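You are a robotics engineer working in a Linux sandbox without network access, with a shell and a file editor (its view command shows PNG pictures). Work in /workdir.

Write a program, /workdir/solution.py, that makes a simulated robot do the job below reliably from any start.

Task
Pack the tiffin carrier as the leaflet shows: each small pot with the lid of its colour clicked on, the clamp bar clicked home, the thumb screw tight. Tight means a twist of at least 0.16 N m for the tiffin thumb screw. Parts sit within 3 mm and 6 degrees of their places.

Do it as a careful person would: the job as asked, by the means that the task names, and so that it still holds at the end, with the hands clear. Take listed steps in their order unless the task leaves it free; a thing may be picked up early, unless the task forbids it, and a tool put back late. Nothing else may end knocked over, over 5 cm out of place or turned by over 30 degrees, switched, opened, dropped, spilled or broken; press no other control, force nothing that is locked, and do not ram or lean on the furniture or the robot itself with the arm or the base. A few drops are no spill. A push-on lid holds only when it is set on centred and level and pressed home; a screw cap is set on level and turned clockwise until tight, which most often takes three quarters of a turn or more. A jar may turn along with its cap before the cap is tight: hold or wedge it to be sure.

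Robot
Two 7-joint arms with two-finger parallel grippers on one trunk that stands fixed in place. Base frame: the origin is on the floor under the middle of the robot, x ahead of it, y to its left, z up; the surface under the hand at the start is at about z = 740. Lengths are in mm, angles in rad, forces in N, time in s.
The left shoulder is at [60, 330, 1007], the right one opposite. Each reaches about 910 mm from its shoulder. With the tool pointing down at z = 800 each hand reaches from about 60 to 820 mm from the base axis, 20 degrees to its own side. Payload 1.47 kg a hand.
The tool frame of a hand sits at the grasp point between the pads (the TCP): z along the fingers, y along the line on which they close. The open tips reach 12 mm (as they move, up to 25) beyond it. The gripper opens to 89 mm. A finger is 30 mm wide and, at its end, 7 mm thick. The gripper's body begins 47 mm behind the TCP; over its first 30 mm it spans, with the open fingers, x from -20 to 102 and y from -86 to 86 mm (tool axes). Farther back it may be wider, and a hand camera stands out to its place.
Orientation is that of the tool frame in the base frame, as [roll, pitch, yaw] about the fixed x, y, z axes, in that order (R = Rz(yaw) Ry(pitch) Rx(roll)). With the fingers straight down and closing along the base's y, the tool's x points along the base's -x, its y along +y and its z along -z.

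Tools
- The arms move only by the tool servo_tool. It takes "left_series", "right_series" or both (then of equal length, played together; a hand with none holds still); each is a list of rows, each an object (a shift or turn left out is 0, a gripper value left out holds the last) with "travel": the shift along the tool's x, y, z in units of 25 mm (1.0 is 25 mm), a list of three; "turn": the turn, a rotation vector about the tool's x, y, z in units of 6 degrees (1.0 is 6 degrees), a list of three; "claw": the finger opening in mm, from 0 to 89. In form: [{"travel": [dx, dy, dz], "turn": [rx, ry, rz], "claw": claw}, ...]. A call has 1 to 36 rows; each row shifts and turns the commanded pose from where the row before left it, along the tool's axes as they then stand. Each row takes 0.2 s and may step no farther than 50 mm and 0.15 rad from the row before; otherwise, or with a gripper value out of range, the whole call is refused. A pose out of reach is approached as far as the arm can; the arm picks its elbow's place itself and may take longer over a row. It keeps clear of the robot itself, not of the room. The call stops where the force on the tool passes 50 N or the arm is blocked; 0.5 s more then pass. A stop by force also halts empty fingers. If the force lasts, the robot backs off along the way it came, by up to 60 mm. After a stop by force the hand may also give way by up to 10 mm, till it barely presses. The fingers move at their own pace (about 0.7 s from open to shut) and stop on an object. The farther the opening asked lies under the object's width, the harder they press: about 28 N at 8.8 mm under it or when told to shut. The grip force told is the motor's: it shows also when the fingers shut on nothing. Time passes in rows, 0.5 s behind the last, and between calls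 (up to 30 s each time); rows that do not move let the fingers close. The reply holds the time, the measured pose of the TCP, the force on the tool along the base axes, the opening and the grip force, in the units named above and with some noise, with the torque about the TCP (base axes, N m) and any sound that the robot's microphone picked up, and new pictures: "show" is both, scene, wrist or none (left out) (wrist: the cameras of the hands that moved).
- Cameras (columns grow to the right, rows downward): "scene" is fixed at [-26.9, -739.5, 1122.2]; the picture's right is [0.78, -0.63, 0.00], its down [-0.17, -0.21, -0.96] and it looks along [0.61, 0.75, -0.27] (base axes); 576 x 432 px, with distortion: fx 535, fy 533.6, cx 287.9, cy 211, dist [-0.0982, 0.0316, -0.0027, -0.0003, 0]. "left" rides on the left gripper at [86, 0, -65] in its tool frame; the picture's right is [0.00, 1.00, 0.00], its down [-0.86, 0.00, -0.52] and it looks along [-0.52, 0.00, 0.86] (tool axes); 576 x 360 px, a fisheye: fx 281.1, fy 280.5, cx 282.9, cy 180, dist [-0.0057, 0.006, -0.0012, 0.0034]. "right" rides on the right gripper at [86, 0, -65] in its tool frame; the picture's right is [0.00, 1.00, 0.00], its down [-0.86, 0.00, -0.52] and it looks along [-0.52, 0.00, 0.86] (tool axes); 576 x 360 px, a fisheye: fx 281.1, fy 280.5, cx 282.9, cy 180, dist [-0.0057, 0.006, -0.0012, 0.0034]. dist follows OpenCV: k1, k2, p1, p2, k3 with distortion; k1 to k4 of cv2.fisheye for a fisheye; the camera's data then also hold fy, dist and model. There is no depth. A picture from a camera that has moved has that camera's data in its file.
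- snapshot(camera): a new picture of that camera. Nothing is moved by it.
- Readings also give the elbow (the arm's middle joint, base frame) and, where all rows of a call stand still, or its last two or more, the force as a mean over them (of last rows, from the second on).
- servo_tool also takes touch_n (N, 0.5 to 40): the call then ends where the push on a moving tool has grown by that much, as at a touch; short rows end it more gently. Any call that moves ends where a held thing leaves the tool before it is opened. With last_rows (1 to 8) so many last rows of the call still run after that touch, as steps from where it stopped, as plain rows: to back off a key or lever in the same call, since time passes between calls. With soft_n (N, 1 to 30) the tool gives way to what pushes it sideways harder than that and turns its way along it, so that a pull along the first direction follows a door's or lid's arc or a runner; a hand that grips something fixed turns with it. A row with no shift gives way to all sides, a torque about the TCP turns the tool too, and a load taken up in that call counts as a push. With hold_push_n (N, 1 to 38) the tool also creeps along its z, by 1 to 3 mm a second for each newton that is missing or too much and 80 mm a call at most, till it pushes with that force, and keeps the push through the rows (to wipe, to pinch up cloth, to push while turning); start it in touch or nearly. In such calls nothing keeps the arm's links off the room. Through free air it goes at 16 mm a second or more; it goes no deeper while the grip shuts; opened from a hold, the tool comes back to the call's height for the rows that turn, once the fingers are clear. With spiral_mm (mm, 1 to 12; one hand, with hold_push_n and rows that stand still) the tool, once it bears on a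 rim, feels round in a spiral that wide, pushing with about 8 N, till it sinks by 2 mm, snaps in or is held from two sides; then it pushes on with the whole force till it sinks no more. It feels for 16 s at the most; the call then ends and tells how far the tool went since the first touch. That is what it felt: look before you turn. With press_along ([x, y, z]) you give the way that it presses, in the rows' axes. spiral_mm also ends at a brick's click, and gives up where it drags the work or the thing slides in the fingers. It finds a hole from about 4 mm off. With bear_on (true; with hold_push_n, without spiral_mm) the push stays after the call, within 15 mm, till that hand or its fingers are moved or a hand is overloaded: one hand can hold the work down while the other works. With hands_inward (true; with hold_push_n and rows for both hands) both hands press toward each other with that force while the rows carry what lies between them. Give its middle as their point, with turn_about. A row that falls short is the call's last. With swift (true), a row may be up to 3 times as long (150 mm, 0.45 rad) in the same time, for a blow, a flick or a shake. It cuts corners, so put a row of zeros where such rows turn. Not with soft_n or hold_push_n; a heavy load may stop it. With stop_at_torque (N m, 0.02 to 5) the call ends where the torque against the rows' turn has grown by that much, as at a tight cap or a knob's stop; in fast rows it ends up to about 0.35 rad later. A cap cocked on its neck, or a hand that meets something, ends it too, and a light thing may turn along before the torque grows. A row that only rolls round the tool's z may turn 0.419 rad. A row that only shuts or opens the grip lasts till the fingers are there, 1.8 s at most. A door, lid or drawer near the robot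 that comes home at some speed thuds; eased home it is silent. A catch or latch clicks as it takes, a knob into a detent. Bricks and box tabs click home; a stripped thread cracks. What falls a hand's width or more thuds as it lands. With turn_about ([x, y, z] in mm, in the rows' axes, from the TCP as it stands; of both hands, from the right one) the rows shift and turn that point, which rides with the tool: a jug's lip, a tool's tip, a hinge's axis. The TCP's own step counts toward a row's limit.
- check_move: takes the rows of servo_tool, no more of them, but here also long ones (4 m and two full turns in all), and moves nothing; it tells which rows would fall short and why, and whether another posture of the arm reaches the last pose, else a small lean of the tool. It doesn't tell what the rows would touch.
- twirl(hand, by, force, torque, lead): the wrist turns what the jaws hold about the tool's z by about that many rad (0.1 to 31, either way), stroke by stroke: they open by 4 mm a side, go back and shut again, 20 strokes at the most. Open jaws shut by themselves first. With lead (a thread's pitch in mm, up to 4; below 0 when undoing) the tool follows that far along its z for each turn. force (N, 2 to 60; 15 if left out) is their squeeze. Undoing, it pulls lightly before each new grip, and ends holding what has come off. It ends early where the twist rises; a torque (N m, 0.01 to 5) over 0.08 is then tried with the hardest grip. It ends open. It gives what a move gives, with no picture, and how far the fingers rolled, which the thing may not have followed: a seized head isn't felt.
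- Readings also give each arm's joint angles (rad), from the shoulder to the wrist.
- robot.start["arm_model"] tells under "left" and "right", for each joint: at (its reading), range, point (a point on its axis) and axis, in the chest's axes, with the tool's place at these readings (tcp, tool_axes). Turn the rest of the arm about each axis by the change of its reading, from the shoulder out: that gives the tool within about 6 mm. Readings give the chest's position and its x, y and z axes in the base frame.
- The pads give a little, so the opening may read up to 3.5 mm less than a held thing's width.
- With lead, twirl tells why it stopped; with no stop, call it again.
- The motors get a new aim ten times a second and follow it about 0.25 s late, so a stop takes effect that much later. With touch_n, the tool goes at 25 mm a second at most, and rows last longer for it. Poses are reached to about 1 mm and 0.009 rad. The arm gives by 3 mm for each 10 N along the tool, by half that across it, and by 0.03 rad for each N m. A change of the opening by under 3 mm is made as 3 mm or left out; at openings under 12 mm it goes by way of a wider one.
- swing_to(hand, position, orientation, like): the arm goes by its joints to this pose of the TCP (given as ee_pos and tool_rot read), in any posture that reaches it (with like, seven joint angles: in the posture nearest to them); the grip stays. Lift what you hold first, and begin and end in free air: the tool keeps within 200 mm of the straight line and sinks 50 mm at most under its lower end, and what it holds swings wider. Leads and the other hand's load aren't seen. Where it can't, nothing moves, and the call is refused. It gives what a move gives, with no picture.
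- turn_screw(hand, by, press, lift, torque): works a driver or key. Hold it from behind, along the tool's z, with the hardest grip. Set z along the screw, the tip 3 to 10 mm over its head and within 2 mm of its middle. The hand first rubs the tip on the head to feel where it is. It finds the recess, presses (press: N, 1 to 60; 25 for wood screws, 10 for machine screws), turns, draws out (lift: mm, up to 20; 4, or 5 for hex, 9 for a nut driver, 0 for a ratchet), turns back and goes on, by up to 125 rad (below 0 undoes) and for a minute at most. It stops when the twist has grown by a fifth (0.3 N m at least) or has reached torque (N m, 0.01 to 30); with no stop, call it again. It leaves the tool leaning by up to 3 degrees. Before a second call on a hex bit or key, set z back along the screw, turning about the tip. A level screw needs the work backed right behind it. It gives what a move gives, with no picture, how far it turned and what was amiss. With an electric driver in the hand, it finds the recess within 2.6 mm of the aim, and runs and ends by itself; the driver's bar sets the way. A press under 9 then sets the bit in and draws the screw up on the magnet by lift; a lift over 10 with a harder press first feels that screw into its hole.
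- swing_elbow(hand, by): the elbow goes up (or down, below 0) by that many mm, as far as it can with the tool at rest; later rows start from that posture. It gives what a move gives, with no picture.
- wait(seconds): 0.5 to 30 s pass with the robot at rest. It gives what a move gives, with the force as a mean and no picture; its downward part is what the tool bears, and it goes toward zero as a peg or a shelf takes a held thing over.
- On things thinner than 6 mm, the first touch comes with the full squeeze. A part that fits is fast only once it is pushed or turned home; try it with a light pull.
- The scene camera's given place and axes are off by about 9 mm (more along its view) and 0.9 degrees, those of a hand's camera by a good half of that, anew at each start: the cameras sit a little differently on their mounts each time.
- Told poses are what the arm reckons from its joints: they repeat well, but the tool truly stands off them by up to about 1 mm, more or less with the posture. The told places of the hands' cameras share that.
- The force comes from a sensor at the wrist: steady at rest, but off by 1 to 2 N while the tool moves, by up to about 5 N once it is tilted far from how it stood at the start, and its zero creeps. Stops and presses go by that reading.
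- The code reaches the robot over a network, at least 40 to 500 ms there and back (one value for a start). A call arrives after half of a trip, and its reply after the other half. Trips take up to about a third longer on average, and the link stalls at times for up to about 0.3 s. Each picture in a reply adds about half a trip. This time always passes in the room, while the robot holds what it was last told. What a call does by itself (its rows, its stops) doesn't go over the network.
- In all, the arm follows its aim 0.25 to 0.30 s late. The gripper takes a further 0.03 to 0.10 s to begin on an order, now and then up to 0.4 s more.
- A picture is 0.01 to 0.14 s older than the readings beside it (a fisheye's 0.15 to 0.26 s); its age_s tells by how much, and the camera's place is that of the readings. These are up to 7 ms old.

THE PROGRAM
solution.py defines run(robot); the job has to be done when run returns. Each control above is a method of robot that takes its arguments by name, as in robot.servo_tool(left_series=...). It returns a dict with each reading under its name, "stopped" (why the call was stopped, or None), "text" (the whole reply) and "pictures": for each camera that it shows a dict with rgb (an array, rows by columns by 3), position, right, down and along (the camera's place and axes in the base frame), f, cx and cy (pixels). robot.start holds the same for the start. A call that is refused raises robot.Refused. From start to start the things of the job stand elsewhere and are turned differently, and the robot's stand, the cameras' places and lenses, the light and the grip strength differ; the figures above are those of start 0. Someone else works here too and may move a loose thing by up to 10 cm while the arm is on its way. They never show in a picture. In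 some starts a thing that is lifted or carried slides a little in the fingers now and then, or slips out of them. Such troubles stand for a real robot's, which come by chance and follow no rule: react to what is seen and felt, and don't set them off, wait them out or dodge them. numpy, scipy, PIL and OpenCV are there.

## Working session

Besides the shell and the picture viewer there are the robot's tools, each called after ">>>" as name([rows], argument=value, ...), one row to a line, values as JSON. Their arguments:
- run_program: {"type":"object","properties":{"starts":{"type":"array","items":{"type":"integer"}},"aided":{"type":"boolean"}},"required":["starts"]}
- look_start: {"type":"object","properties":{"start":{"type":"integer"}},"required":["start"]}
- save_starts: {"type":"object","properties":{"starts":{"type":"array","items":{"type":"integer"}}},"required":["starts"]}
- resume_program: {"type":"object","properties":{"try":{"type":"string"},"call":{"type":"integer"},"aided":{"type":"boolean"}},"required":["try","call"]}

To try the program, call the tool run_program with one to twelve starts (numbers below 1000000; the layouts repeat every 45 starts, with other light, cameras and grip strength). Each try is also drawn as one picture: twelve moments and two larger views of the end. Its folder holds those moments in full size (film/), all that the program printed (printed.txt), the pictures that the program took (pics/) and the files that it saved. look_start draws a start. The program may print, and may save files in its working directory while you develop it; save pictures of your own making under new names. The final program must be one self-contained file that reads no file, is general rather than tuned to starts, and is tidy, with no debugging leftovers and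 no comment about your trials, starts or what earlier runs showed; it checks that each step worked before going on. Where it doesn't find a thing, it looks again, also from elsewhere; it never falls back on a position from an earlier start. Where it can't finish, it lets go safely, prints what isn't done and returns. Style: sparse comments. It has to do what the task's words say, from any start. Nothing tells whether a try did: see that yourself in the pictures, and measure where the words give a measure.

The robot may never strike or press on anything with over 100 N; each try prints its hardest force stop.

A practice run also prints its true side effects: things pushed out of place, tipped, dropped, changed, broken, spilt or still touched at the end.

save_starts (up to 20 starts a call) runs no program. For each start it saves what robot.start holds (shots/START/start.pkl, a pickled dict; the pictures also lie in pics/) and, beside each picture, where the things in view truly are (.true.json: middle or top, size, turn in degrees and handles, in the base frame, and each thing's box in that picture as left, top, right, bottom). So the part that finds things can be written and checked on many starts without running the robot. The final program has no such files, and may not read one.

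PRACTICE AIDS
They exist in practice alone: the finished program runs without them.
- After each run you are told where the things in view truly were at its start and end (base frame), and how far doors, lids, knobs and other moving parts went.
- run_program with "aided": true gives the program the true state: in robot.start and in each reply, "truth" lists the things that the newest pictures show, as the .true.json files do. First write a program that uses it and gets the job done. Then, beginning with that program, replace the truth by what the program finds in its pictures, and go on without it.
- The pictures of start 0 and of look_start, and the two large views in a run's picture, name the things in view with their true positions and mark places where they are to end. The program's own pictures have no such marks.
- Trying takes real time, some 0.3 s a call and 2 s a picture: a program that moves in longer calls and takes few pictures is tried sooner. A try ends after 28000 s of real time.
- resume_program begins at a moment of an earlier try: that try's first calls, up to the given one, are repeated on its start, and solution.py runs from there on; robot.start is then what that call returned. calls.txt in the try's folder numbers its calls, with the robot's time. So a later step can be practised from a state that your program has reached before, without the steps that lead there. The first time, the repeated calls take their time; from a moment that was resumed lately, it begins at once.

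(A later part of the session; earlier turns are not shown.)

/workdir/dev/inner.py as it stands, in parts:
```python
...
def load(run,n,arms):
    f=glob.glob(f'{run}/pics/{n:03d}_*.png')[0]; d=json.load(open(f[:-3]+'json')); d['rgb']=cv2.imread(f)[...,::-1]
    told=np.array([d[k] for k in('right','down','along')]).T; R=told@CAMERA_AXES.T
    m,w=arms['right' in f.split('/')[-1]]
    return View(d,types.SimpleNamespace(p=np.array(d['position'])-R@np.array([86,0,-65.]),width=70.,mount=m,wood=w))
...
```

View /workdir/runs/056_start28/pics/000_right.png

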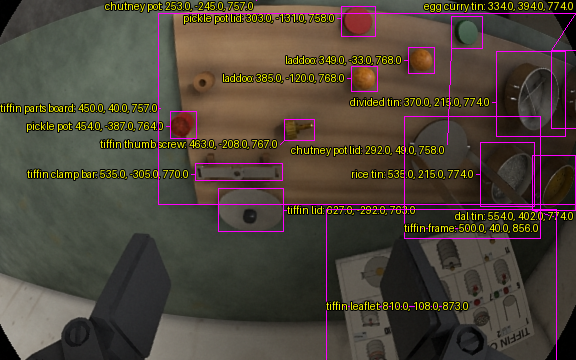

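View /workdir/runs/056_start28/pics/000_scene.png

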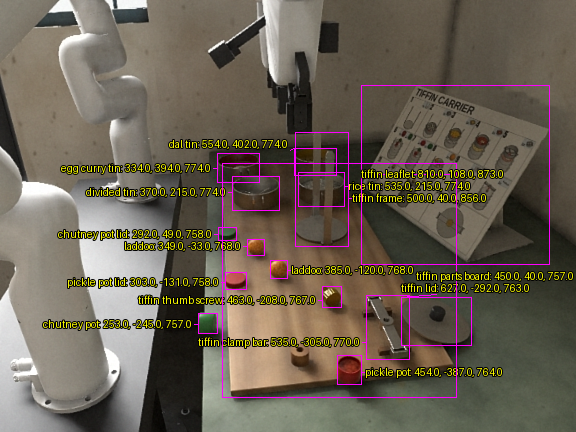

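View /workdir/runs/055_start28/film.png

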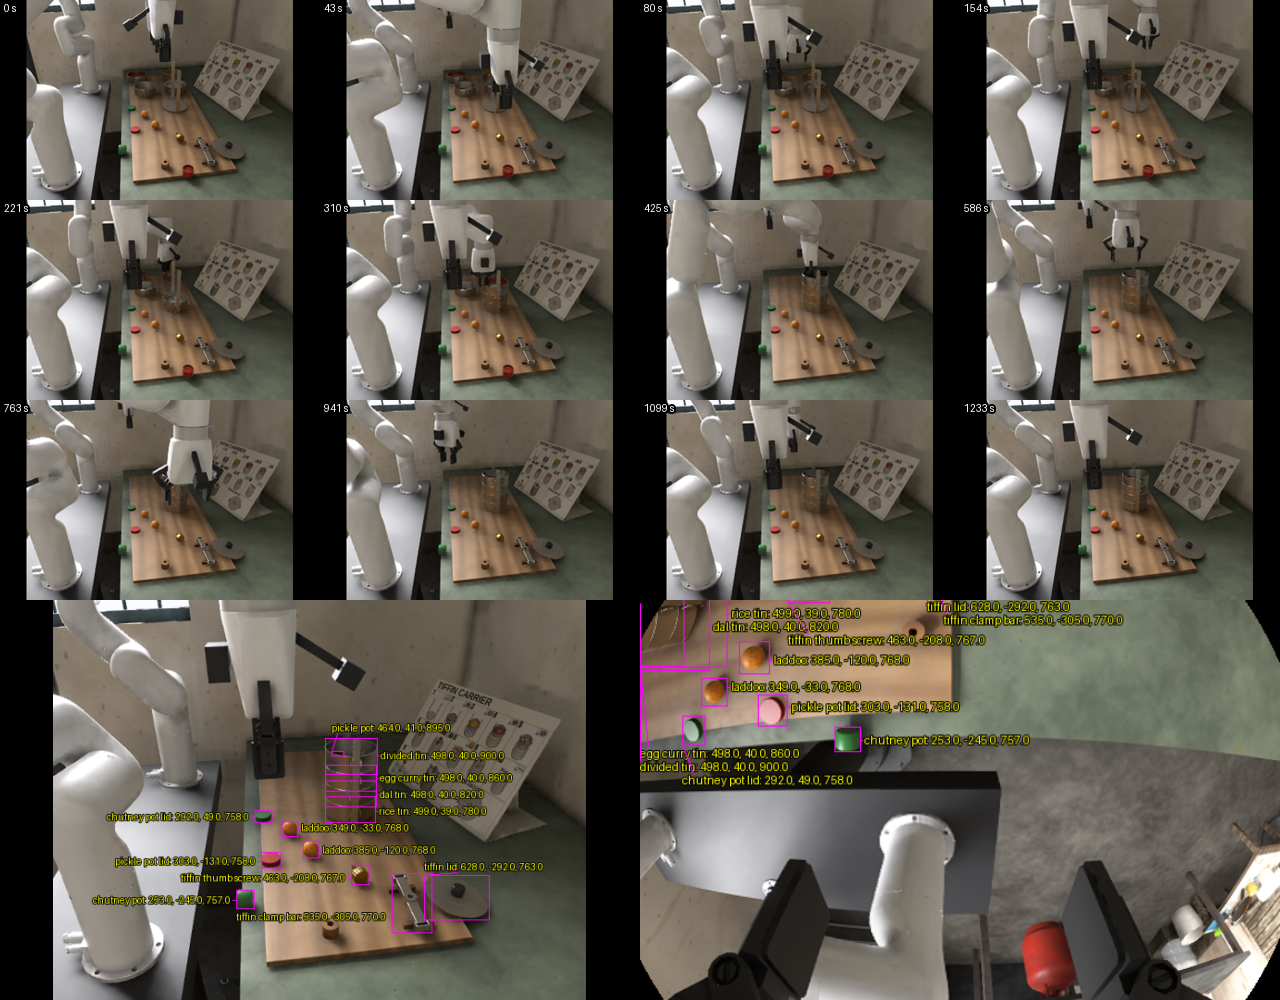

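>>> save_starts(starts=[28])

```text
shots/28: start.pkl, pics/000_scene.true.json, pics/000_right.true.json, pics/000_left.true.json
```

```bash
cd /workdir; python3 - <<'E'
import json
for c in ['scene','right','left']:
    d=json.load(open(f'shots/28/pics/000_{c}.true.json'))
    for t in (d if isinstance(d,list) else d.get('things',d)):
        if 'chutney' in str(t) or 'board' in str(t): print(c,t)
E
ls runs/055_start28/pics | tail -150 | grep png | tr '\n' ' '; cat runs/055_start28/calls.txt | tail -30
```

```text
scene {'name': 'chutney pot', 'centre': [253.0, -245.0, 757.0], 'size': [34.0, 34.0, 24.0], 'yaw': 81.0, 'tilt': 90, 'foot_top_z': [737.0, 777.0], 'box': [198, 313, 217, 333]}
scene {'name': 'chutney pot lid', 'centre': [292.0, 49.0, 758.0], 'size': [40.0, 40.0, 12.0], 'yaw': 111.0, 'tilt': 0, 'foot_top_z': [752.0, 763.0], 'box': [218, 227, 236, 240]}
scene {'name': 'tiffin parts board', 'centre': [450.0, 40.0, 757.0], 'size': [860.0, 330.0, 34.0], 'yaw': -90.0, 'tilt': 0, 'foot_top_z': [740.0, 774.0], 'box': [222, 163, 456, 397]}
right {'name': 'chutney pot', 'centre': [253.0, -245.0, 757.0], 'size': [34.0, 34.0, 24.0], 'yaw': 81.0, 'tilt': 90, 'foot_top_z': [737.0, 777.0], 'box': [260, -28, 288, -7]}
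right {'name': 'chutney pot lid', 'centre': [292.0, 49.0, 758.0], 'size': [40.0, 40.0, 12.0], 'yaw': 111.0, 'tilt': 0, 'foot_top_z': [752.0, 763.0], 'box': [451, 16, 482, 48]}
right {'name': 'tiffin parts board', 'centre': [450.0, 40.0, 757.0], 'size': [860.0, 330.0, 34.0], 'yaw': -90.0, 'tilt': 0, 'foot_top_z': [740.0, 774.0], 'box': [158, 13, 587, 204]}
left {'name': 'chutney pot', 'centre': [253.0, -245.0, 757.0], 'size': [34.0, 34.0, 24.0], 'yaw': 81.0, 'tilt': 90, 'foot_top_z': [737.0, 777.0], 'box': [-1, 4, 33, 41]}
left {'name': 'chutney pot lid', 'centre': [292.0, 49.0, 758.0], 'size': [40.0, 40.0, 12.0], 'yaw': 111.0, 'tilt': 0, 'foot_top_z': [752.0, 763.0], 'box': [152, -18, 192, 20]}
left {'name': 'tiffin parts board', 'centre': [450.0, 40.0, 757.0], 'size': [860.0, 330.0, 34.0], 'yaw': -90.0, 'tilt': 0, 'foot_top_z': [740.0, 774.0], 'box': [-34, 11, 482, 208]}
466_left.png 468_left.png 470_left.png 472_left.png 474_left.png 476_left.png 478_left.png 480_left.png 482_left.png 486_right.png 489_right.png 491_right.png 493_right.png 495_right.png 497_right.png 499_right.png 501_right.png 503_right.png 505_right.png 507_right.png 509_right.png 511_right.png 516_left.png 518_left.png 520_left.png 522_left.png 524_left.png 526_left.png 528_left.png 530_left.png 532_left.png 536_right.png 538_right.png 541_right.png 543_right.png 545_right.png 547_right.png 549_right.png 551_right.png 553_right.png 555_right.png 557_right.png 559_right.png 561_right.png 565_left.png 568_left.png 570_left.png 572_left.png 574_left.png 576_left.png 578_left.png 580_left.png 582_left.png 586_right.png 588_right.png 590_right.png 592_right.png 595_right.png 597_right.png 599_right.png 601_right.png 603_right.png 605_right.png 607_right.png 609_right.png 611_right.png 615_left.png 617_left.png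 619_left.png 621_left.png 623_left.png 625_left.png 628_left.png 630_left.png 632_left.png 547 1177.9 s servo_tool
548 1178.8 s servo_tool
549 1182.4 s servo_tool
550 1183.3 s servo_tool
551 1184.8 s servo_tool
552 1185.8 s servo_tool
553 1189.0 s servo_tool
554 1189.9 s servo_tool
555 1191.7 s servo_tool
556 1195.4 s swing_to
557 1198.0 s servo_tool
558 1199.7 s servo_tool
559 1201.3 s servo_tool
560 1202.2 s servo_tool
561 1205.5 s servo_tool
562 1206.4 s servo_tool
563 1210.2 s servo_tool
564 1211.1 s servo_tool
565 1212.4 s servo_tool
566 1213.3 s servo_tool
567 1216.5 s servo_tool
568 1217.4 s servo_tool
569 1221.2 s servo_tool
570 1222.2 s servo_tool
571 1223.7 s servo_tool
572 1224.6 s servo_tool
573 1227.8 s servo_tool
574 1228.7 s servo_tool
575 1230.4 s servo_tool
576 1233.0 s swing_to
```

```bash
cd /workdir; cat src/b_dims.py src/g_things.py
```

```text
BOARD, TABLE, OVERHEAD, CRUISE = 752.0, 740.0, 988.0, 1010.0
TIN_RADIUS, TIN_WALL, TIN_HEIGHT, TIN_PITCH, TIN_FLOOR, LUG_TOP = 57.3, 56.2, 45.0, 40.0, 5.0, 38.3
BASE_HEIGHT, FRAME_HEIGHT = 6.3, 209.0
COMPARTMENT, CAP_SEAT, BAR_SEAT = 33.0, 16.0, 197.0
SCREW_ON_BAR, SCREW_LOOSE, SCREW_TIGHT = 43.5, 34.5, 27.0
# In the frame's axes: the board's middle and half size. In the board's: the screw's holder and the bar's rests.
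BOARD_MIDDLE, BOARD_HALF = np.array([0.0, -50.0, 0.0]), np.array([430.0, 165.0])
FIXTURES = [(385, -60, 22, 15), (305, 85, 12, 22), (385, 85, 12, 22)]


# ---------------------------------------------------------------- things

YAWS = rad(np.arange(0, 360, 10))
Grasp = namedtuple('Grasp', 'p R opening width direct cost', defaults=(True, 0.0))


class Thing:
    """A loose part. Its origin is the middle of its underside; depth is how far the finger tips go below its top."""
    free, loose, gripped, slid = 'xy', 'xyzab', 'xy', 'xyzb'
    offset, rest, round = 0.0, 0.0, True

    def __init__(self, name, colour=None):
        self.name, self.colour = name, colour
        self.p, self.R, self.leeway = None, np.eye(3), 2.0

    def take(self, fit):
        self.p, self.R = fit.p, fit.R

    def blocks(self):
        """Upright cylinders (x, y, top, radius) that hold it."""
        return [(*self.p[:2], self.p[2] + self.height + self.radius * norm(self.R[:2, 2]), self.radius)]

    def hull(self):
        return np.vstack([arc(self.radius + 2, z, 'step', spacing=self.radius / 4)[0] for z in (-1, self.height + 1)])

    def rests(self):
        """The ways it can be set down."""
        return [spin(yaw) for yaw in YAWS[::3]]

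    def cue(self, views, points):
        return colour_map(views, points, self.colour, self.radius - 2, (2, self.height - 2))

    def share(self, views, colour, points):
        return average(views, [view.painted(colour) for view in views], points.reshape(1, -1, 3))[0]

    def likeness(self, views, fit):
        inside = fit.p + arc(0.75 * self.radius, self.height / 2, 'step')[0] @ fit.R.T
        return min(1.0, 3 * self.share(views, self.colour, inside))

    def fit(self, views, p, R=None, free=None, reaches=(8, 4, 2.5, 2)):
        return Fit(views, self.shape, p, R, free or self.free, reaches)

    def guesses(self, views, p, inside):
        """Fits for each way it may rest there: on the board, on the table, or tipped over the board's edge."""
        fits = [self.fit(views, at(p, BOARD))] if inside > -12 else []
        if inside < 20 - self.radius:
            fits.append(self.fit(views, at(p, TABLE)))
        if -self.radius - 10 < inside < 5:
            fits.append(self.fit(views, at(p, BOARD - 4), free=self.loose).doubted())
        return fits

    def grasp(self, point, R, offset, depth, direct=True, cost=0.0, width=None):
        width = width or self.width
        return Grasp(point - R @ [offset, 0, tip_depth(width) - depth], R, max(width + 12, 20), width, direct, cost)

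    def grasps(self):
        top, tilt = self.p + self.R[:, 2] * self.height, align(UP, self.R[:, 2])
        for yaw in YAWS:
            yield self.grasp(top, tilt @ down(yaw), self.offset, self.depth)
            for lean in rad([-30, -15, 15, 30]):
                R = tilt @ down(yaw) @ turn([0, lean, 0])
                yield self.grasp(top, R, -7 * np.sign(lean), self.depth - 2, False, 8 * abs(lean))


class Pot(Thing):
    radius, height, shape = 17.0, 24.0, staticmethod(pot_shape)
    width, squeeze, opening, depth = 34.0, 29.0, 39.0, 9.5


class Cap(Thing):
    radius, height, shape = 20.0, 11.6, staticmethod(cap_shape)
    width, squeeze, opening, depth = 39.5, 33.0, 44.0, 9.0


class Laddoo(Thing):
    radius, height, shape, loose, slid = 17.0, 32.0, staticmethod(laddoo_shape), 'xyz', 'xyz'
    width, squeeze, opening, depth = 32.3, 30.6, 36.0, 19.5

    def cue(self, views, points):
        return colour_map(views, points, self.colour, 14, (15,))


class Lid(Thing):
    radius, height, shape, slid = 59.0, 26.0, staticmethod(lid_shape), 'xzb'
    width, squeeze, opening, depth = 24.0, 0.0, 35.0, 13.5
    ring = arc(58.6, 7.2, 'step')

    def blocks(self):
        return [(*self.p[:2], self.p[2] + 12 + 59 * norm(self.R[:2, 2]), 59), (*self.p[:2], self.p[2] + 26, 12)]

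    def cue(self, views, points):
        return edge_maps(views, points, [self.ring])[0]

    def likeness(self, views, fit):
        rings = np.array([fit.p + arc(r, z, 'step', spacing=r / 3)[0][:16] @ fit.R.T for r, z in ((6, 25), (45, 9))])
        knob, plate = average(views, [view.colour[..., 0] for view in views], rings)
        return float(np.clip(2.5 * (1 - knob / (plate + 1)), 0, 1))


class Frame(Thing):
    radius, height, free, shape = 60.0, FRAME_HEIGHT, 'xyc', staticmethod(frame_shape())
    ring = arc(58, BASE_HEIGHT, 'step')

    def cue(self, views, points):
        return edge_maps(views, points, [self.ring])[0]


class Tin(Thing):
    radius, height, free, shape, gripped, slid = 59.0, TIN_HEIGHT, 'xyc', staticmethod(tin_shape), 'zabc', 'zab'
    width, squeeze, opening, round = 5.7, 0.0, 16.0, False
    ring = arc(TIN_RADIUS, TIN_HEIGHT, 'ridge')

    def __init__(self, name, filled, colour=None):
        super().__init__(name, colour)
        self.depth = TIN_HEIGHT - filled - 2

    def blocks(self):
        return super().blocks() + [(*(self.p + self.R @ [end * 63, 0, 41]), 14) for end in (-1, 1)]

    def hull(self):
        return np.vstack([super().hull(), [(x, y, z) for x in (-73, 73) for y in (-13, 13) for z in (25, 40)]])

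    def cue(self, views, points):
        level, raised = (edge_maps(views, points + UP * z, [self.ring])[0] for z in (0, 6))
        return np.maximum(level, 0.8 * raised)

    def fit(self, views, p, R=None, free=None, reaches=(8, 4, 2.5, 2)):
        if R is not None:
            return super().fit(views, p, R, free, reaches)
        rim = Fit(views, tin_rim, p, None, free or 'xy', reaches)
        turns = np.array([(rim.R @ spin(yaw)).T for yaw in rad(np.arange(0, 180, 0.75))])
        lugs = np.array([(end * x, y, LUG_TOP) for end in (-1, 1) for x in range(63, 71) for y in (-10.8, 10.8)])
        best = ridges(views, rim.p + lugs @ turns, 4 * turns[:, 1:2]).argmax()
        return super().fit(views, rim.p, turns[best].T, (free or 'xy') + 'c', (2.5, 2))

    def likeness(self, views, fit):
        inside = fit.p + ground(UP * 36, 24) @ fit.R.T
        red, yellow = (self.share(views, colour, inside) for colour in ('red', 'yellow'))
        if self.colour:
            return float(np.clip(3 * yellow if self.colour == 'yellow' else 3 * red - yellow, 0, 1))
        ways = np.array([fit.R @ heading(rad(angle)) for angle in (45, 135, 225, 315)])
        walls = fit.p + fit.R[:, 2] * 17 + ways[:, None] * np.arange(6, 45)[:, None]
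        divided = np.clip(np.median(ridges(views, walls, 3.5 * np.roll(ways, 1, 0)[:, None])) / 0.06 - 0.3, 0, 1)
        return float(np.clip(1 - 3 * max(red, yellow), 0, 1) * (divided if 'divided' in self.name else 1 - divided))

    def grasps(self):
        """By the wall, about midway between the lugs."""
        for side in (-90, 90):
            for off in (0, -15, 15, -45, 45):
                angle = rad(side + off)
                rim = self.p + self.R @ at(TIN_WALL * heading(angle), TIN_HEIGHT)
                for way in (-1, 1):
                    R = self.R @ down(angle + way * np.pi / 2)
                    yield self.grasp(rim, R, 0, self.depth, abs(off) < 20, abs(off) / 5)


class Bar(Thing):
    radius, height, free, shape, gripped, slid = 69.0, 16.0, 'xyc', staticmethod(bar_shape), 'xyc', 'xyzbc'
    width, squeeze, opening, depth, round = 21.9, 0.0, 34.0, 13.0, False
    yaws = rad(np.arange(0, 180, 7.5))

    def blocks(self):
        return [(*(self.p + self.R @ [x, 0, 16]), 15) for x in np.linspace(-58, 58, 7)]

    def hull(self):
        return np.array([(x, y, z) for x in (-70, 0, 70) for y in (-14, 14) for z in (0, 16)], float)

    def cue(self, views, points):
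        return edge_maps(views, points + UP * 6, bar_shape(UP * 300), self.yaws).max(0)

    def likeness(self, views, fit):
        return 1.0

    def guesses(self, views, p, inside):
        maps = edge_maps(views, ground(p + UP * 6, 80), bar_shape(UP * 300), self.yaws)
        R = spin(self.yaws[maps[:, 40, 40].argmax()])
        fits = [self.fit(views, at(p, z), R, reaches=(5, 3, 2)) for z in (BOARD + 10, BOARD, TABLE)]
        best = surest(fits)
        return fits + [self.fit(views, best.p, best.R, 'xyzabc', (4, 2.5, 2)).doubted()]

    def grasps(self):
        for yaw in (0, np.pi):
            for lean in rad([0, -20, 20]):
                R = self.R @ down(yaw) @ turn([0, lean, 0])
                yield self.grasp(self.p + self.R[:, 2] * 16, R, 0, self.depth - 15 * abs(lean), not lean, 8 * abs(lean))


class Screw(Thing):
    """Its origin is the middle of its head, and its z points away from the shank."""
    radius, height, free, shape, slid = 16.0, 15.0, 'xyc', staticmethod(screw_shape), 'xy'
    width, squeeze, rest, holder = 29.7, 0.0, 14.8, None

    def blocks(self):
        return [(*(self.p - self.R[:, 2] * s + UP * r), r) for s, r in ((0, 16), (18, 6), (27, 6))]

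    def hull(self):
        return np.vstack([arc(r, z, 'step')[0] for r, z in ((17, 8), (17, -8), (6, -32))])

    def rests(self):
        return [R @ turn([0, pitch, 0]) for R in super().rests() for pitch in (-np.pi / 2, np.pi / 2)]

    def cue(self, views, points):
        return colour_map(views, points, self.colour, 11, (8, 18))

    def likeness(self, views, fit):
        return min(1.0, 1.5 * self.share(views, self.colour, fit.p - fit.R[:, 2] * np.arange(0, 29, 2)[:, None]))

    def guesses(self, views, p, inside):
        """Lying level, leaning on its tip, on its head or in its holder."""
        layers, fits = [view.painted(self.colour) for view in views], []
        for floor in [z for z, may in ((BOARD, inside > -12), (TABLE, inside < 10)) if may]:
            for height, slope in ((14.8, 0), (16.4, 0.445)):
                head = at(p, floor + height)
                ways = np.array([unit(heading(angle) + UP * slope) for angle in rad(np.arange(0, 360, 6))])
                shank = average(views, layers, head - ways[:, None] * np.arange(12, 30, 1.5)[:, None])
                fits += [self.fit(views, head, align(UP, ways[best])) for best in peaks(shank, ways, 0.7, 2, 0.05)]
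            fits.append(self.fit(views, at(p, floor + 7), DOWN, 'xy'))
        if norm((p - self.holder)[:2]) < 25:
            fits.append(self.fit(views, at(p, BOARD + 29), None, 'xy'))
        if inside > 30:
            return fits
        best = max(fits, key=lambda fit: fit.score * self.likeness(views, fit))
        loose = self.fit(views, best.p, best.R, 'xyzabc', (6, 3, 2)).doubted()
        return fits + [loose] if norm(loose.p - best.p) < 8 else fits

    def grasps(self):
        """By the head with the camera on the head's side, so that a level hand sets it upright; else by the shank."""
        axis = self.R[:, 2]
        if axis[2] > 0.9:
            for yaw in YAWS:
                yield self.grasp(self.p, down(yaw), 0, 5)
        elif axis[2] < -0.9:
            for yaw in YAWS:
                yield self.grasp(self.p - 24 * axis, down(yaw) @ turn([0, rad(-35), 0]), -2, 4, False, 0, 8)
        else:
            for way in (-1, 1):
                for lean in rad([0, -25, -12, 15, 30]):
                    R = down(bearing(way * axis)) @ turn([0, lean, 0])
                    direct = way < 0 and rad(60) < np.arccos(axis[2]) + lean < rad(97)
                    yield self.grasp(self.p, R, 7 * way, 6, direct, 8 * abs(lean))
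                yield self.grasp(self.p - 22 * axis, down(bearing(way * axis)), -9 * way, 5, False, 3, 8)
```

```bash
cd /workdir; cat src/h_scene.py src/e_shapes.py
```

```text
# ---------------------------------------------------------------- the scene

MOUNT_SPREAD = np.array([0.01, 0.01, 0.01, 5, 5, 5, 0.01])


def facing(views, p, radius, least=0.3):
    """The views that best show what lies around a place."""
    ring = p + arc(radius, 10, 'step', spacing=radius / 3)[0][None]
    weights = np.array([view.read(view.clear, ring)[1].mean() for view in views])
    return [views[k] for k in np.argsort(-weights)[:8] if weights[k] > least]


def sighting(view, thing, p, R):
    """A fit in one view alone that bears with a camera not yet calibrated."""
    points = ground(at(p, BOARD), thing.radius + 34)
    cue = thing.cue([view], points) * (norm(points - at(p, BOARD), axis=-1) < 30)
    return thing.fit([view], points[np.unravel_index(cue.argmax(), cue.shape)], R, 'xy', (6, 3, 2))


def calibrate(arm, views, things, rough):
    """Adjusts the camera's mount till all its views agree on where the things are."""
    views = [view for view in views if view.arm is arm]
    for first in (rough, False, False):
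        seen = []
        for thing in things:
            p, R = thing.p, thing.R
            fits = [sighting(view, thing, p, R) if first else thing.fit([view], p, R, 'xy', (4, 2))
                    for view in facing(views, p, thing.radius)]
            marks = [mark for fit in fits for mark in fit.marks
                     if fit.score > 0.45 and fit.count > 30 and (first or norm(fit.p - p) < 6)]
            if len(marks) > 1:
                seen.append((thing, marks))
        if not seen:
            return

        def misfit(x):
            arm.mount, errors = x[:7] * MOUNT_SPREAD, []
            for (thing, marks), (dx, dy, yaw, growth) in zip(seen, x[7:].reshape(-1, 4)):
                axes = spin(yaw / 100) @ thing.R * (1 + growth / 100 * (1 - UP))
                errors.append(residuals(marks, axes, thing.p + [dx, dy, 0]))
            return np.concatenate(errors)

        x = np.r_[arm.mount / MOUNT_SPREAD, np.zeros(4 * len(seen))]
        for scale in (4, 1.5) if first else (0.7,):
            x = adjust(misfit, x, scale, np.r_[np.ones(7), np.tile([1e-3, 1e-3, 0.1, 1], len(seen))])
        arm.mount = x[:7] * MOUNT_SPREAD
        for (thing, _), (dx, dy, yaw, _) in zip(seen, x[7:].reshape(-1, 4)):
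            thing.p, thing.R = thing.p + [dx, dy, 0], spin(yaw / 100) @ thing.R


@lru_cache
def hand_points(opening):
    """Points on the hand's outline in the tool frame."""
    half, tip = opening / 2, tip_depth(opening)
    link = np.interp(opening, [0, 26, 45, 89], [56, 63, 72, 87])
    boxes = [(-15, 15, half, half + 7, tip - 40, tip), (-4, 4, half, half + 12, tip - 40, tip - 8),
             (-10, 10, half, half + 32, tip - 52, tip - 38), (-8, 8, 0, link, -68, -42), (-25, 25, 0, 52, -80, -47),
             (-36, 36, 0, 52, -140, -80), (-56, -35, 0, 17, -120, -80), (30, 110, 0, 17, -100, -62),
             (-38, 38, 0, 38, -190, -140)]
    points = []
    for k, box in enumerate(boxes):
        axes = [np.linspace(a, b, int((b - a) / (8 if k < 2 else 18)) + 2) for a, b in np.reshape(box, (3, 2))]
        points.append(np.stack(np.meshgrid(*axes), -1).reshape(-1, 3))
    return np.vstack(points + [part * [1, -1, 1] for part in points])


class Scene:
    def __init__(self):
        self.frame, self.board = Frame('frame'), None
        self.tins = [Tin('rice tin', 27), Tin('dal tin', 21, 'yellow'), Tin('egg curry tin', 23, 'red'),
                     Tin('divided tin', 19)]
        self.pots = [Pot('pickle pot', 'red'), Pot('chutney pot', 'green')]
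        self.caps = [Cap('pickle pot lid', 'red'), Cap('chutney pot lid', 'green')]
        self.laddoos = [Laddoo('first laddoo', 'orange'), Laddoo('second laddoo', 'orange')]
        self.lid, self.bar, self.screw = Lid('lid'), Bar('clamp bar'), Screw('thumb screw', 'yellow')
        self.loose = self.tins + self.pots + self.caps + self.laddoos + [self.lid, self.bar, self.screw]
        self.packed = []

    @property
    def top(self):
        """The uppermost round part of the carrier."""
        return ([self.frame] + [thing for thing in self.packed if isinstance(thing, (Tin, Lid))])[-1]

    @property
    def level(self):
        return self.top.p[2] + (TIN_HEIGHT if isinstance(self.top, Tin) else 7)

    def pack(self, thing):
        if thing in self.loose:
            self.loose.remove(thing)
            self.packed.append(thing)

    def lose(self, thing):
        if thing in self.loose:
            thing.p = None

    def carries(self, thing):
        """Whether a thing was last in or over the carrier."""
        return thing.p is not None and norm((thing.p - self.frame.p)[:2]) < 60

    def find_frame(self, views):
        points, best = ground([500, 70, BOARD], (320, 500)), (0.5, None)
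        for peak in peaks(self.frame.cue(views, points), points, 80, 12, 0.12):
            for yaw in rad([-90, -102, -78]):
                fits = [sighting(view, self.frame, points[peak], spin(yaw)) for view in facing(views, points[peak], 58)]
                score = sum(fit.score * fit.count for fit in fits) / (sum(fit.count for fit in fits) + 60)
                if score > best[0]:
                    best = score, max(fits, key=lambda fit: fit.score * fit.count)
        if best[1]:
            self.frame.take(best[1])
        return best[1] is not None

    def measure_board(self, views):
        self.board = Fit(views, board_shape, self.frame.p + self.frame.R @ BOARD_MIDDLE, self.frame.R, 'xyc', (8, 4, 2))
        self.screw.holder = self.board.p + self.board.R @ FIXTURES[0][:3]
        wood = self.board.p + ground(np.zeros(3), BOARD_HALF - 20)[::6, ::6] @ self.board.R.T
        for arm in {view.arm for view in views}:
            tints, weights = zip(*(view.read(view.tint, wood) for view in views if view.arm is arm))
            arm.wood = np.median(np.array(tints)[np.array(weights) > 0.3], 0)

    def inside(self, p):
        """How far within the board's edge a place lies."""
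        return (BOARD_HALF - np.abs((p - self.board.p) @ self.board.R)[..., :2]).min(-1)

    def inward(self, p, margin):
        """The shift that brings a place this far within the board's edge."""
        local, limit = ((p - self.board.p) @ self.board.R)[:2], BOARD_HALF - margin
        return self.board.R[:, :2] @ (np.clip(local, -limit, limit) - local)

    def blocks(self, but=(), fixtures=True):
        frame = self.frame
        blocks = [(*frame.p[:2], self.level + 20 * (self.top is self.lid), 60)]
        for end in (-1, 1):
            blocks += [(*(frame.p + frame.R @ [end * 63, 0, FRAME_HEIGHT]), 9),
                       (*at(frame.p + frame.R[:, 0] * end * 63, self.level), 15)]
        if fixtures:
            blocks += [(*(self.board.p + self.board.R @ [x, y, z]), radius) for x, y, z, radius in FIXTURES]
        for thing in self.loose:
            if thing.p is not None and thing not in but:
                blocks += thing.blocks()
        return np.array(blocks)

    def clearance(self, points, blocks):
        """How much room these points have. The wall beyond the tins and the leaflet behind the board count too."""
        out = np.hypot(points[:, :1] - blocks[:, 0], points[:, 1:2] - blocks[:, 1]) - blocks[:, 3]
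        x, y, z = ((points - self.board.p) @ self.board.R).T
        things = np.maximum(out, points[:, 2:] - blocks[:, 2] + 3)
        board, table = np.maximum(-self.inside(points), z + 7), z + BOARD - TABLE + 7
        leaflet, wall = BOARD_HALF[1] + 42 + 0.55 * z - y, BOARD_HALF[0] + 155 + x
        return min(room.min() for room in (things, board, table, leaflet, wall))

    def unpacked(self, view):
        """The view with the stack masked out."""
        levels = np.linspace(BOARD, self.level, 6)
        stack = np.vstack([at(self.frame.p, 0) + arc(60, z, 'step', spacing=15)[0] for z in levels])
        return view.without(stack) if self.packed else view

    def rate(self, thing, views, fits):
        for fit in fits:
            fit.score *= thing.likeness(views, fit)
        return fits

    def candidates(self, thing, views, middle, half, count):
        """Fits of a thing around a place, away from the things already known."""
        points = ground(at(middle, BOARD), np.add(half, thing.radius))
        points[self.inside(points) < 0, 2] = TABLE
        cue, fits = thing.cue(views, points) * (np.abs(points - middle)[..., :2] <= half).all(-1), []
        for x, y, _, radius in self.blocks([thing], False):
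            cue[np.hypot(points[..., 0] - x, points[..., 1] - y) < radius + (25 if thing.radius > 50 else 4)] = 0
        for peak in peaks(cue, points, min(1.6 * thing.radius, 80), count, 0.15):
            seen = facing(views, points[peak], thing.radius)
            if seen:
                fits += self.rate(thing, seen, thing.guesses(seen, points[peak], float(self.inside(points[peak]))))
        return fits

    def search(self, things, views, middle, half, least=0.38, count=6):
        """Looks for things afresh; the surest match of each size is settled first. Gives those not found."""
        missing = list(things)
        for kinds in ((Tin, Lid), (Pot, Cap, Laddoo, Screw), Bar):
            offers = [(fit, thing) for thing in things if isinstance(thing, kinds)
                      for fit in self.candidates(thing, views, middle, half, count)]
            for fit, thing in sorted(offers, key=lambda offer: -offer[0].score):
                taken = any(norm((other.p - fit.p)[:2]) < 0.7 * (other.radius + thing.radius)
                            for other in things if isinstance(other, kinds) and other not in missing)
                if thing in missing and fit.score > least and not taken:
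                    thing.take(fit)
                    missing.remove(thing)
        return missing

    def still_there(self, thing, view, wary=True):
        fit = thing.fit([view], thing.p, thing.R)
        return fit.score * (thing.likeness([view], fit) if wary else 1) > 0.38 and norm(fit.p - thing.p) < 6

    def refine(self, thing, views):
        inside = float(self.inside(thing.p))
        views = sorted(views, key=lambda view: norm(view.eye - thing.p))[:2 if inside > 15 else 4]
        fits = [thing.fit(views, thing.p, thing.R)]
        if inside < 15 or isinstance(thing, (Tin, Screw)):
            fits += thing.guesses(views, at(thing.p, BOARD if inside > 0 else TABLE), inside)
        thing.take(surest(self.rate(thing, views, fits)))

    def review(self, view, but):
        """Follows up the things that are no longer where they were."""
        for thing in self.loose:
            if thing is not but and thing.p is not None and facing([view], thing.p, thing.radius, 0.65):
                if not self.still_there(thing, view):
                    p, R = thing.p, thing.R
                    self.search([thing], [view], p, 120, 0.55, 3)
                    if norm(thing.p - p) < 15:
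                        thing.p, thing.R = p, R

    def find_in_frame(self, thing, views, level, free):
        """Fits of a tin or the lid at about this level: as if it lay flat, and as it may lie."""
        points, offers = ground(at(thing.p, level), 130), []
        rims = peaks(edge_maps(views, points, [thing.ring])[0], points, 30, 2, 0.3)
        for p in [at(thing.p, level)] + [points[peak] for peak in rims]:
            flat, afresh = (thing.fit(views, p, R, reaches=(6, 3, 2))
                            for R in (align(thing.R[:, 2], UP) @ thing.R, None))
            flat = surest([flat, afresh.doubted()])
            fit = thing.fit(views, flat.p, flat.R, free, (3, 2, 2) if flat.score > 0.4 else (16, 8, 4, 2))
            if fit.score > 0.35 and fit.p[2] > level - 8 and norm((fit.p - self.frame.p)[:2]) < 90:
                offers.append((flat, fit))
        if not offers:
            self.lose(thing)
            raise Trouble(f'the {thing.name} is not seen in the frame')
        return max(offers, key=lambda offer: offer[1].score)

    def follow_carrier(self, views):
        """Measures the carrier's top again; False if it has been moved."""
        top, ring = self.top, [self.top.ring]
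        curves, free = (ring + dividers(), 'xyc') if top is self.tins[-1] else (ring, 'xy')
        fit = Fit(views, lambda eye: curves, top.p, top.R, free, (5, 3, 2))
        if fit.count < 45 or fit.score > 0.4 and norm(fit.p - top.p) < 4:
            if fit.count > 80 and top is not self.frame:
                top.p, top.R = fit.p, fit.R if fit.count > 250 else top.R
            return True
        points = ground(top.p, 170)
        for peak in peaks(edge_maps(views, points, ring)[0], points, 30, 3, 0.25):
            found = Fit(views, lambda eye: ring, points[peak])
            if found.score > max(0.55, fit.score + 0.15):
                shift = found.p - top.p
                self.move_carrier(shift, np.eye(3))
                self.measure_frame(views)
                return norm(shift) < 4
        return True

    def move_carrier(self, shift, R):
        middle = self.frame.p
        for thing in [thing for thing in [self.frame] + self.packed + self.loose if self.carries(thing)]:
            thing.p, thing.R = middle + shift + R @ (thing.p - middle), R @ thing.R

    def measure_frame(self, views, spread=0):
        """Fits the uprights, which may have been turned about the carrier's middle and shifted by the spread."""
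        frame, shape = self.frame, frame_shape(self.level - BOARD if self.packed else 0)
        fits = [Fit(views, shape, p, spin(yaw) @ frame.R, 'xyc', (6, 3, 2))
                for p in ground(frame.p, spread)[::4, ::4].reshape(-1, 3) for yaw in rad(np.arange(-88, 92, 4))]
        moved = [fit.doubted() for fit in fits if angle_between(fit.R, frame.R) > 0.05 or norm(fit.p - frame.p) > 5]
        fits = [fit for fit in fits
                if fit.score > 0.45 and fit.count > 40 and norm((fit.p - self.top.p)[:2]) < 4 + 1.5 * spread]
        if fits:
            fit = surest(fits)
            if fit in moved:
                self.move_carrier(fit.p - frame.p, fit.R @ frame.R.T)
            frame.take(fit)


def tin_rim(eye):
    return [arc(TIN_RADIUS, TIN_HEIGHT, 'ridge')]


def tin_lugs(eye):
    curves = []
    for end in (-1, 1):
        slope = -end * unit(eye - [end * 65, 0, LUG_TOP])[[0, 2]]
        start = 60.5 + (TIN_HEIGHT - LUG_TOP + 1) * max(0, slope[0] / abs(slope[1]))
        if start < 67:
            curves += [line([end * start, y, LUG_TOP], [end * 71, y, LUG_TOP], 'ridge', 0.7) for y in (-10.8, 10.8)]
    return curves


def tin_shape(eye):
    return tin_rim(eye) + tin_lugs(eye)


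def dividers():
    return [line(UP * 17, at(50 * heading(angle), 17), 'ridge', 1.2) for angle in rad([45, 135, 225, 315])]


def frame_shape(level=0.0):
    """The frame's outline above this height; the uprights stand on its x axis."""
    def shape(eye):
        curves = [] if level else [arc(58, BASE_HEIGHT, 'step')]
        for end in (-1, 1):
            corners = np.array([[end * x, y, 0] for x in (61.3, 64.3) for y in (-7.5, 7.5)])
            angles = [wrap(bearing(corner - eye) - bearing(corners.mean(0) - eye)) for corner in corners]
            for corner in corners[[np.argmin(angles), np.argmax(angles)]]:
                curves.append(line(at(corner, level + 5), at(corner, 198), 'step', 2.5 if not level else 1.5))
            curves.append(line([end * 62.8, -4.5, FRAME_HEIGHT], [end * 62.8, 4.5, FRAME_HEIGHT], 'ridge', 0.7))
        return curves
    return shape


def pot_shape(eye):
    return drum(eye, 16.9, 1.7, 24.1, 'hue') + [arc(16.2, 24, 'ridge', bearing(eye), 1.3, 1.2)]


def pot_rim(eye):
    return [arc(16.2, 24, 'ridge', spacing=1.2)]


def cap_shape(eye):
    return drum(eye, 19.6, 0.8, 11.6, 'hue')


def cap_top(eye):
    return [arc(19.4, 11.6, 'step', spacing=1.5)]


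def laddoo_shape(eye):
    middle = np.array([0, 0, 15.3])
    distance = norm(eye - middle)
    points, tangents, kind = arc(16.8 * np.sqrt(1 - (16.8 / distance) ** 2), 16.8 ** 2 / distance, 'hue', spacing=1.5)
    R = align(UP, unit(eye - middle))
    return [(middle + points @ R.T, tangents @ R.T, kind)]


def lid_shape(eye):
    return [arc(58.6, 7.2, 'step')] + drum(eye, 11.2, 10.5, 25.3, 'step')


def bar_shape(eye):
    curves = [arc(5.1, 16, 'step', spacing=1), arc(11, 16, 'step', bearing(eye) + np.pi, 1.2, 1)]
    for end in (-1, 1):
        curves += [line([end * x, -y, 12], [end * x, y, 12], spacing=1)
                   for x, y in ((68.5, 11.8), (65.4, 8.6), (60.3, 8.6))]
        for side in (-1, 1):
            curves += [line([end * a, side * y, 12], [end * b, side * y, 12], spacing=1.5)
                       for a, b, y in ((12, 57, 8.6), (56, 68.5, 11.8))]
    return curves


def screw_shape(eye):
    """Origin in the middle of the head, z away from the shank."""
    curves = screw_head(eye)
    for points, tangents, kind in drum(eye, 3.9, -30.5, -12, 'hue'):
        through = points + (eye - points) * ((-7 - points[:, 2]) / (eye[2] - points[:, 2] + 1e-6))[:, None]
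        seen = (points[:, 2] < -12.5) & ((eye[2] < -7) | (norm(through[:, :2], axis=1) > 16))
        if seen.any():
            curves.append((points[seen], tangents[seen], kind))
    return curves


def screw_head(eye):
    return drum(eye, 14.45, -6.7, 6.7, 'hue')


def board_shape(eye):
    corners = [np.r_[BOARD_HALF * signs, 0] for signs in ((1, 1), (1, -1), (-1, -1), (-1, 1))]
    return [line(a, b, 'hue', 8) for a, b in zip(corners, corners[1:] + corners[:1])]
```

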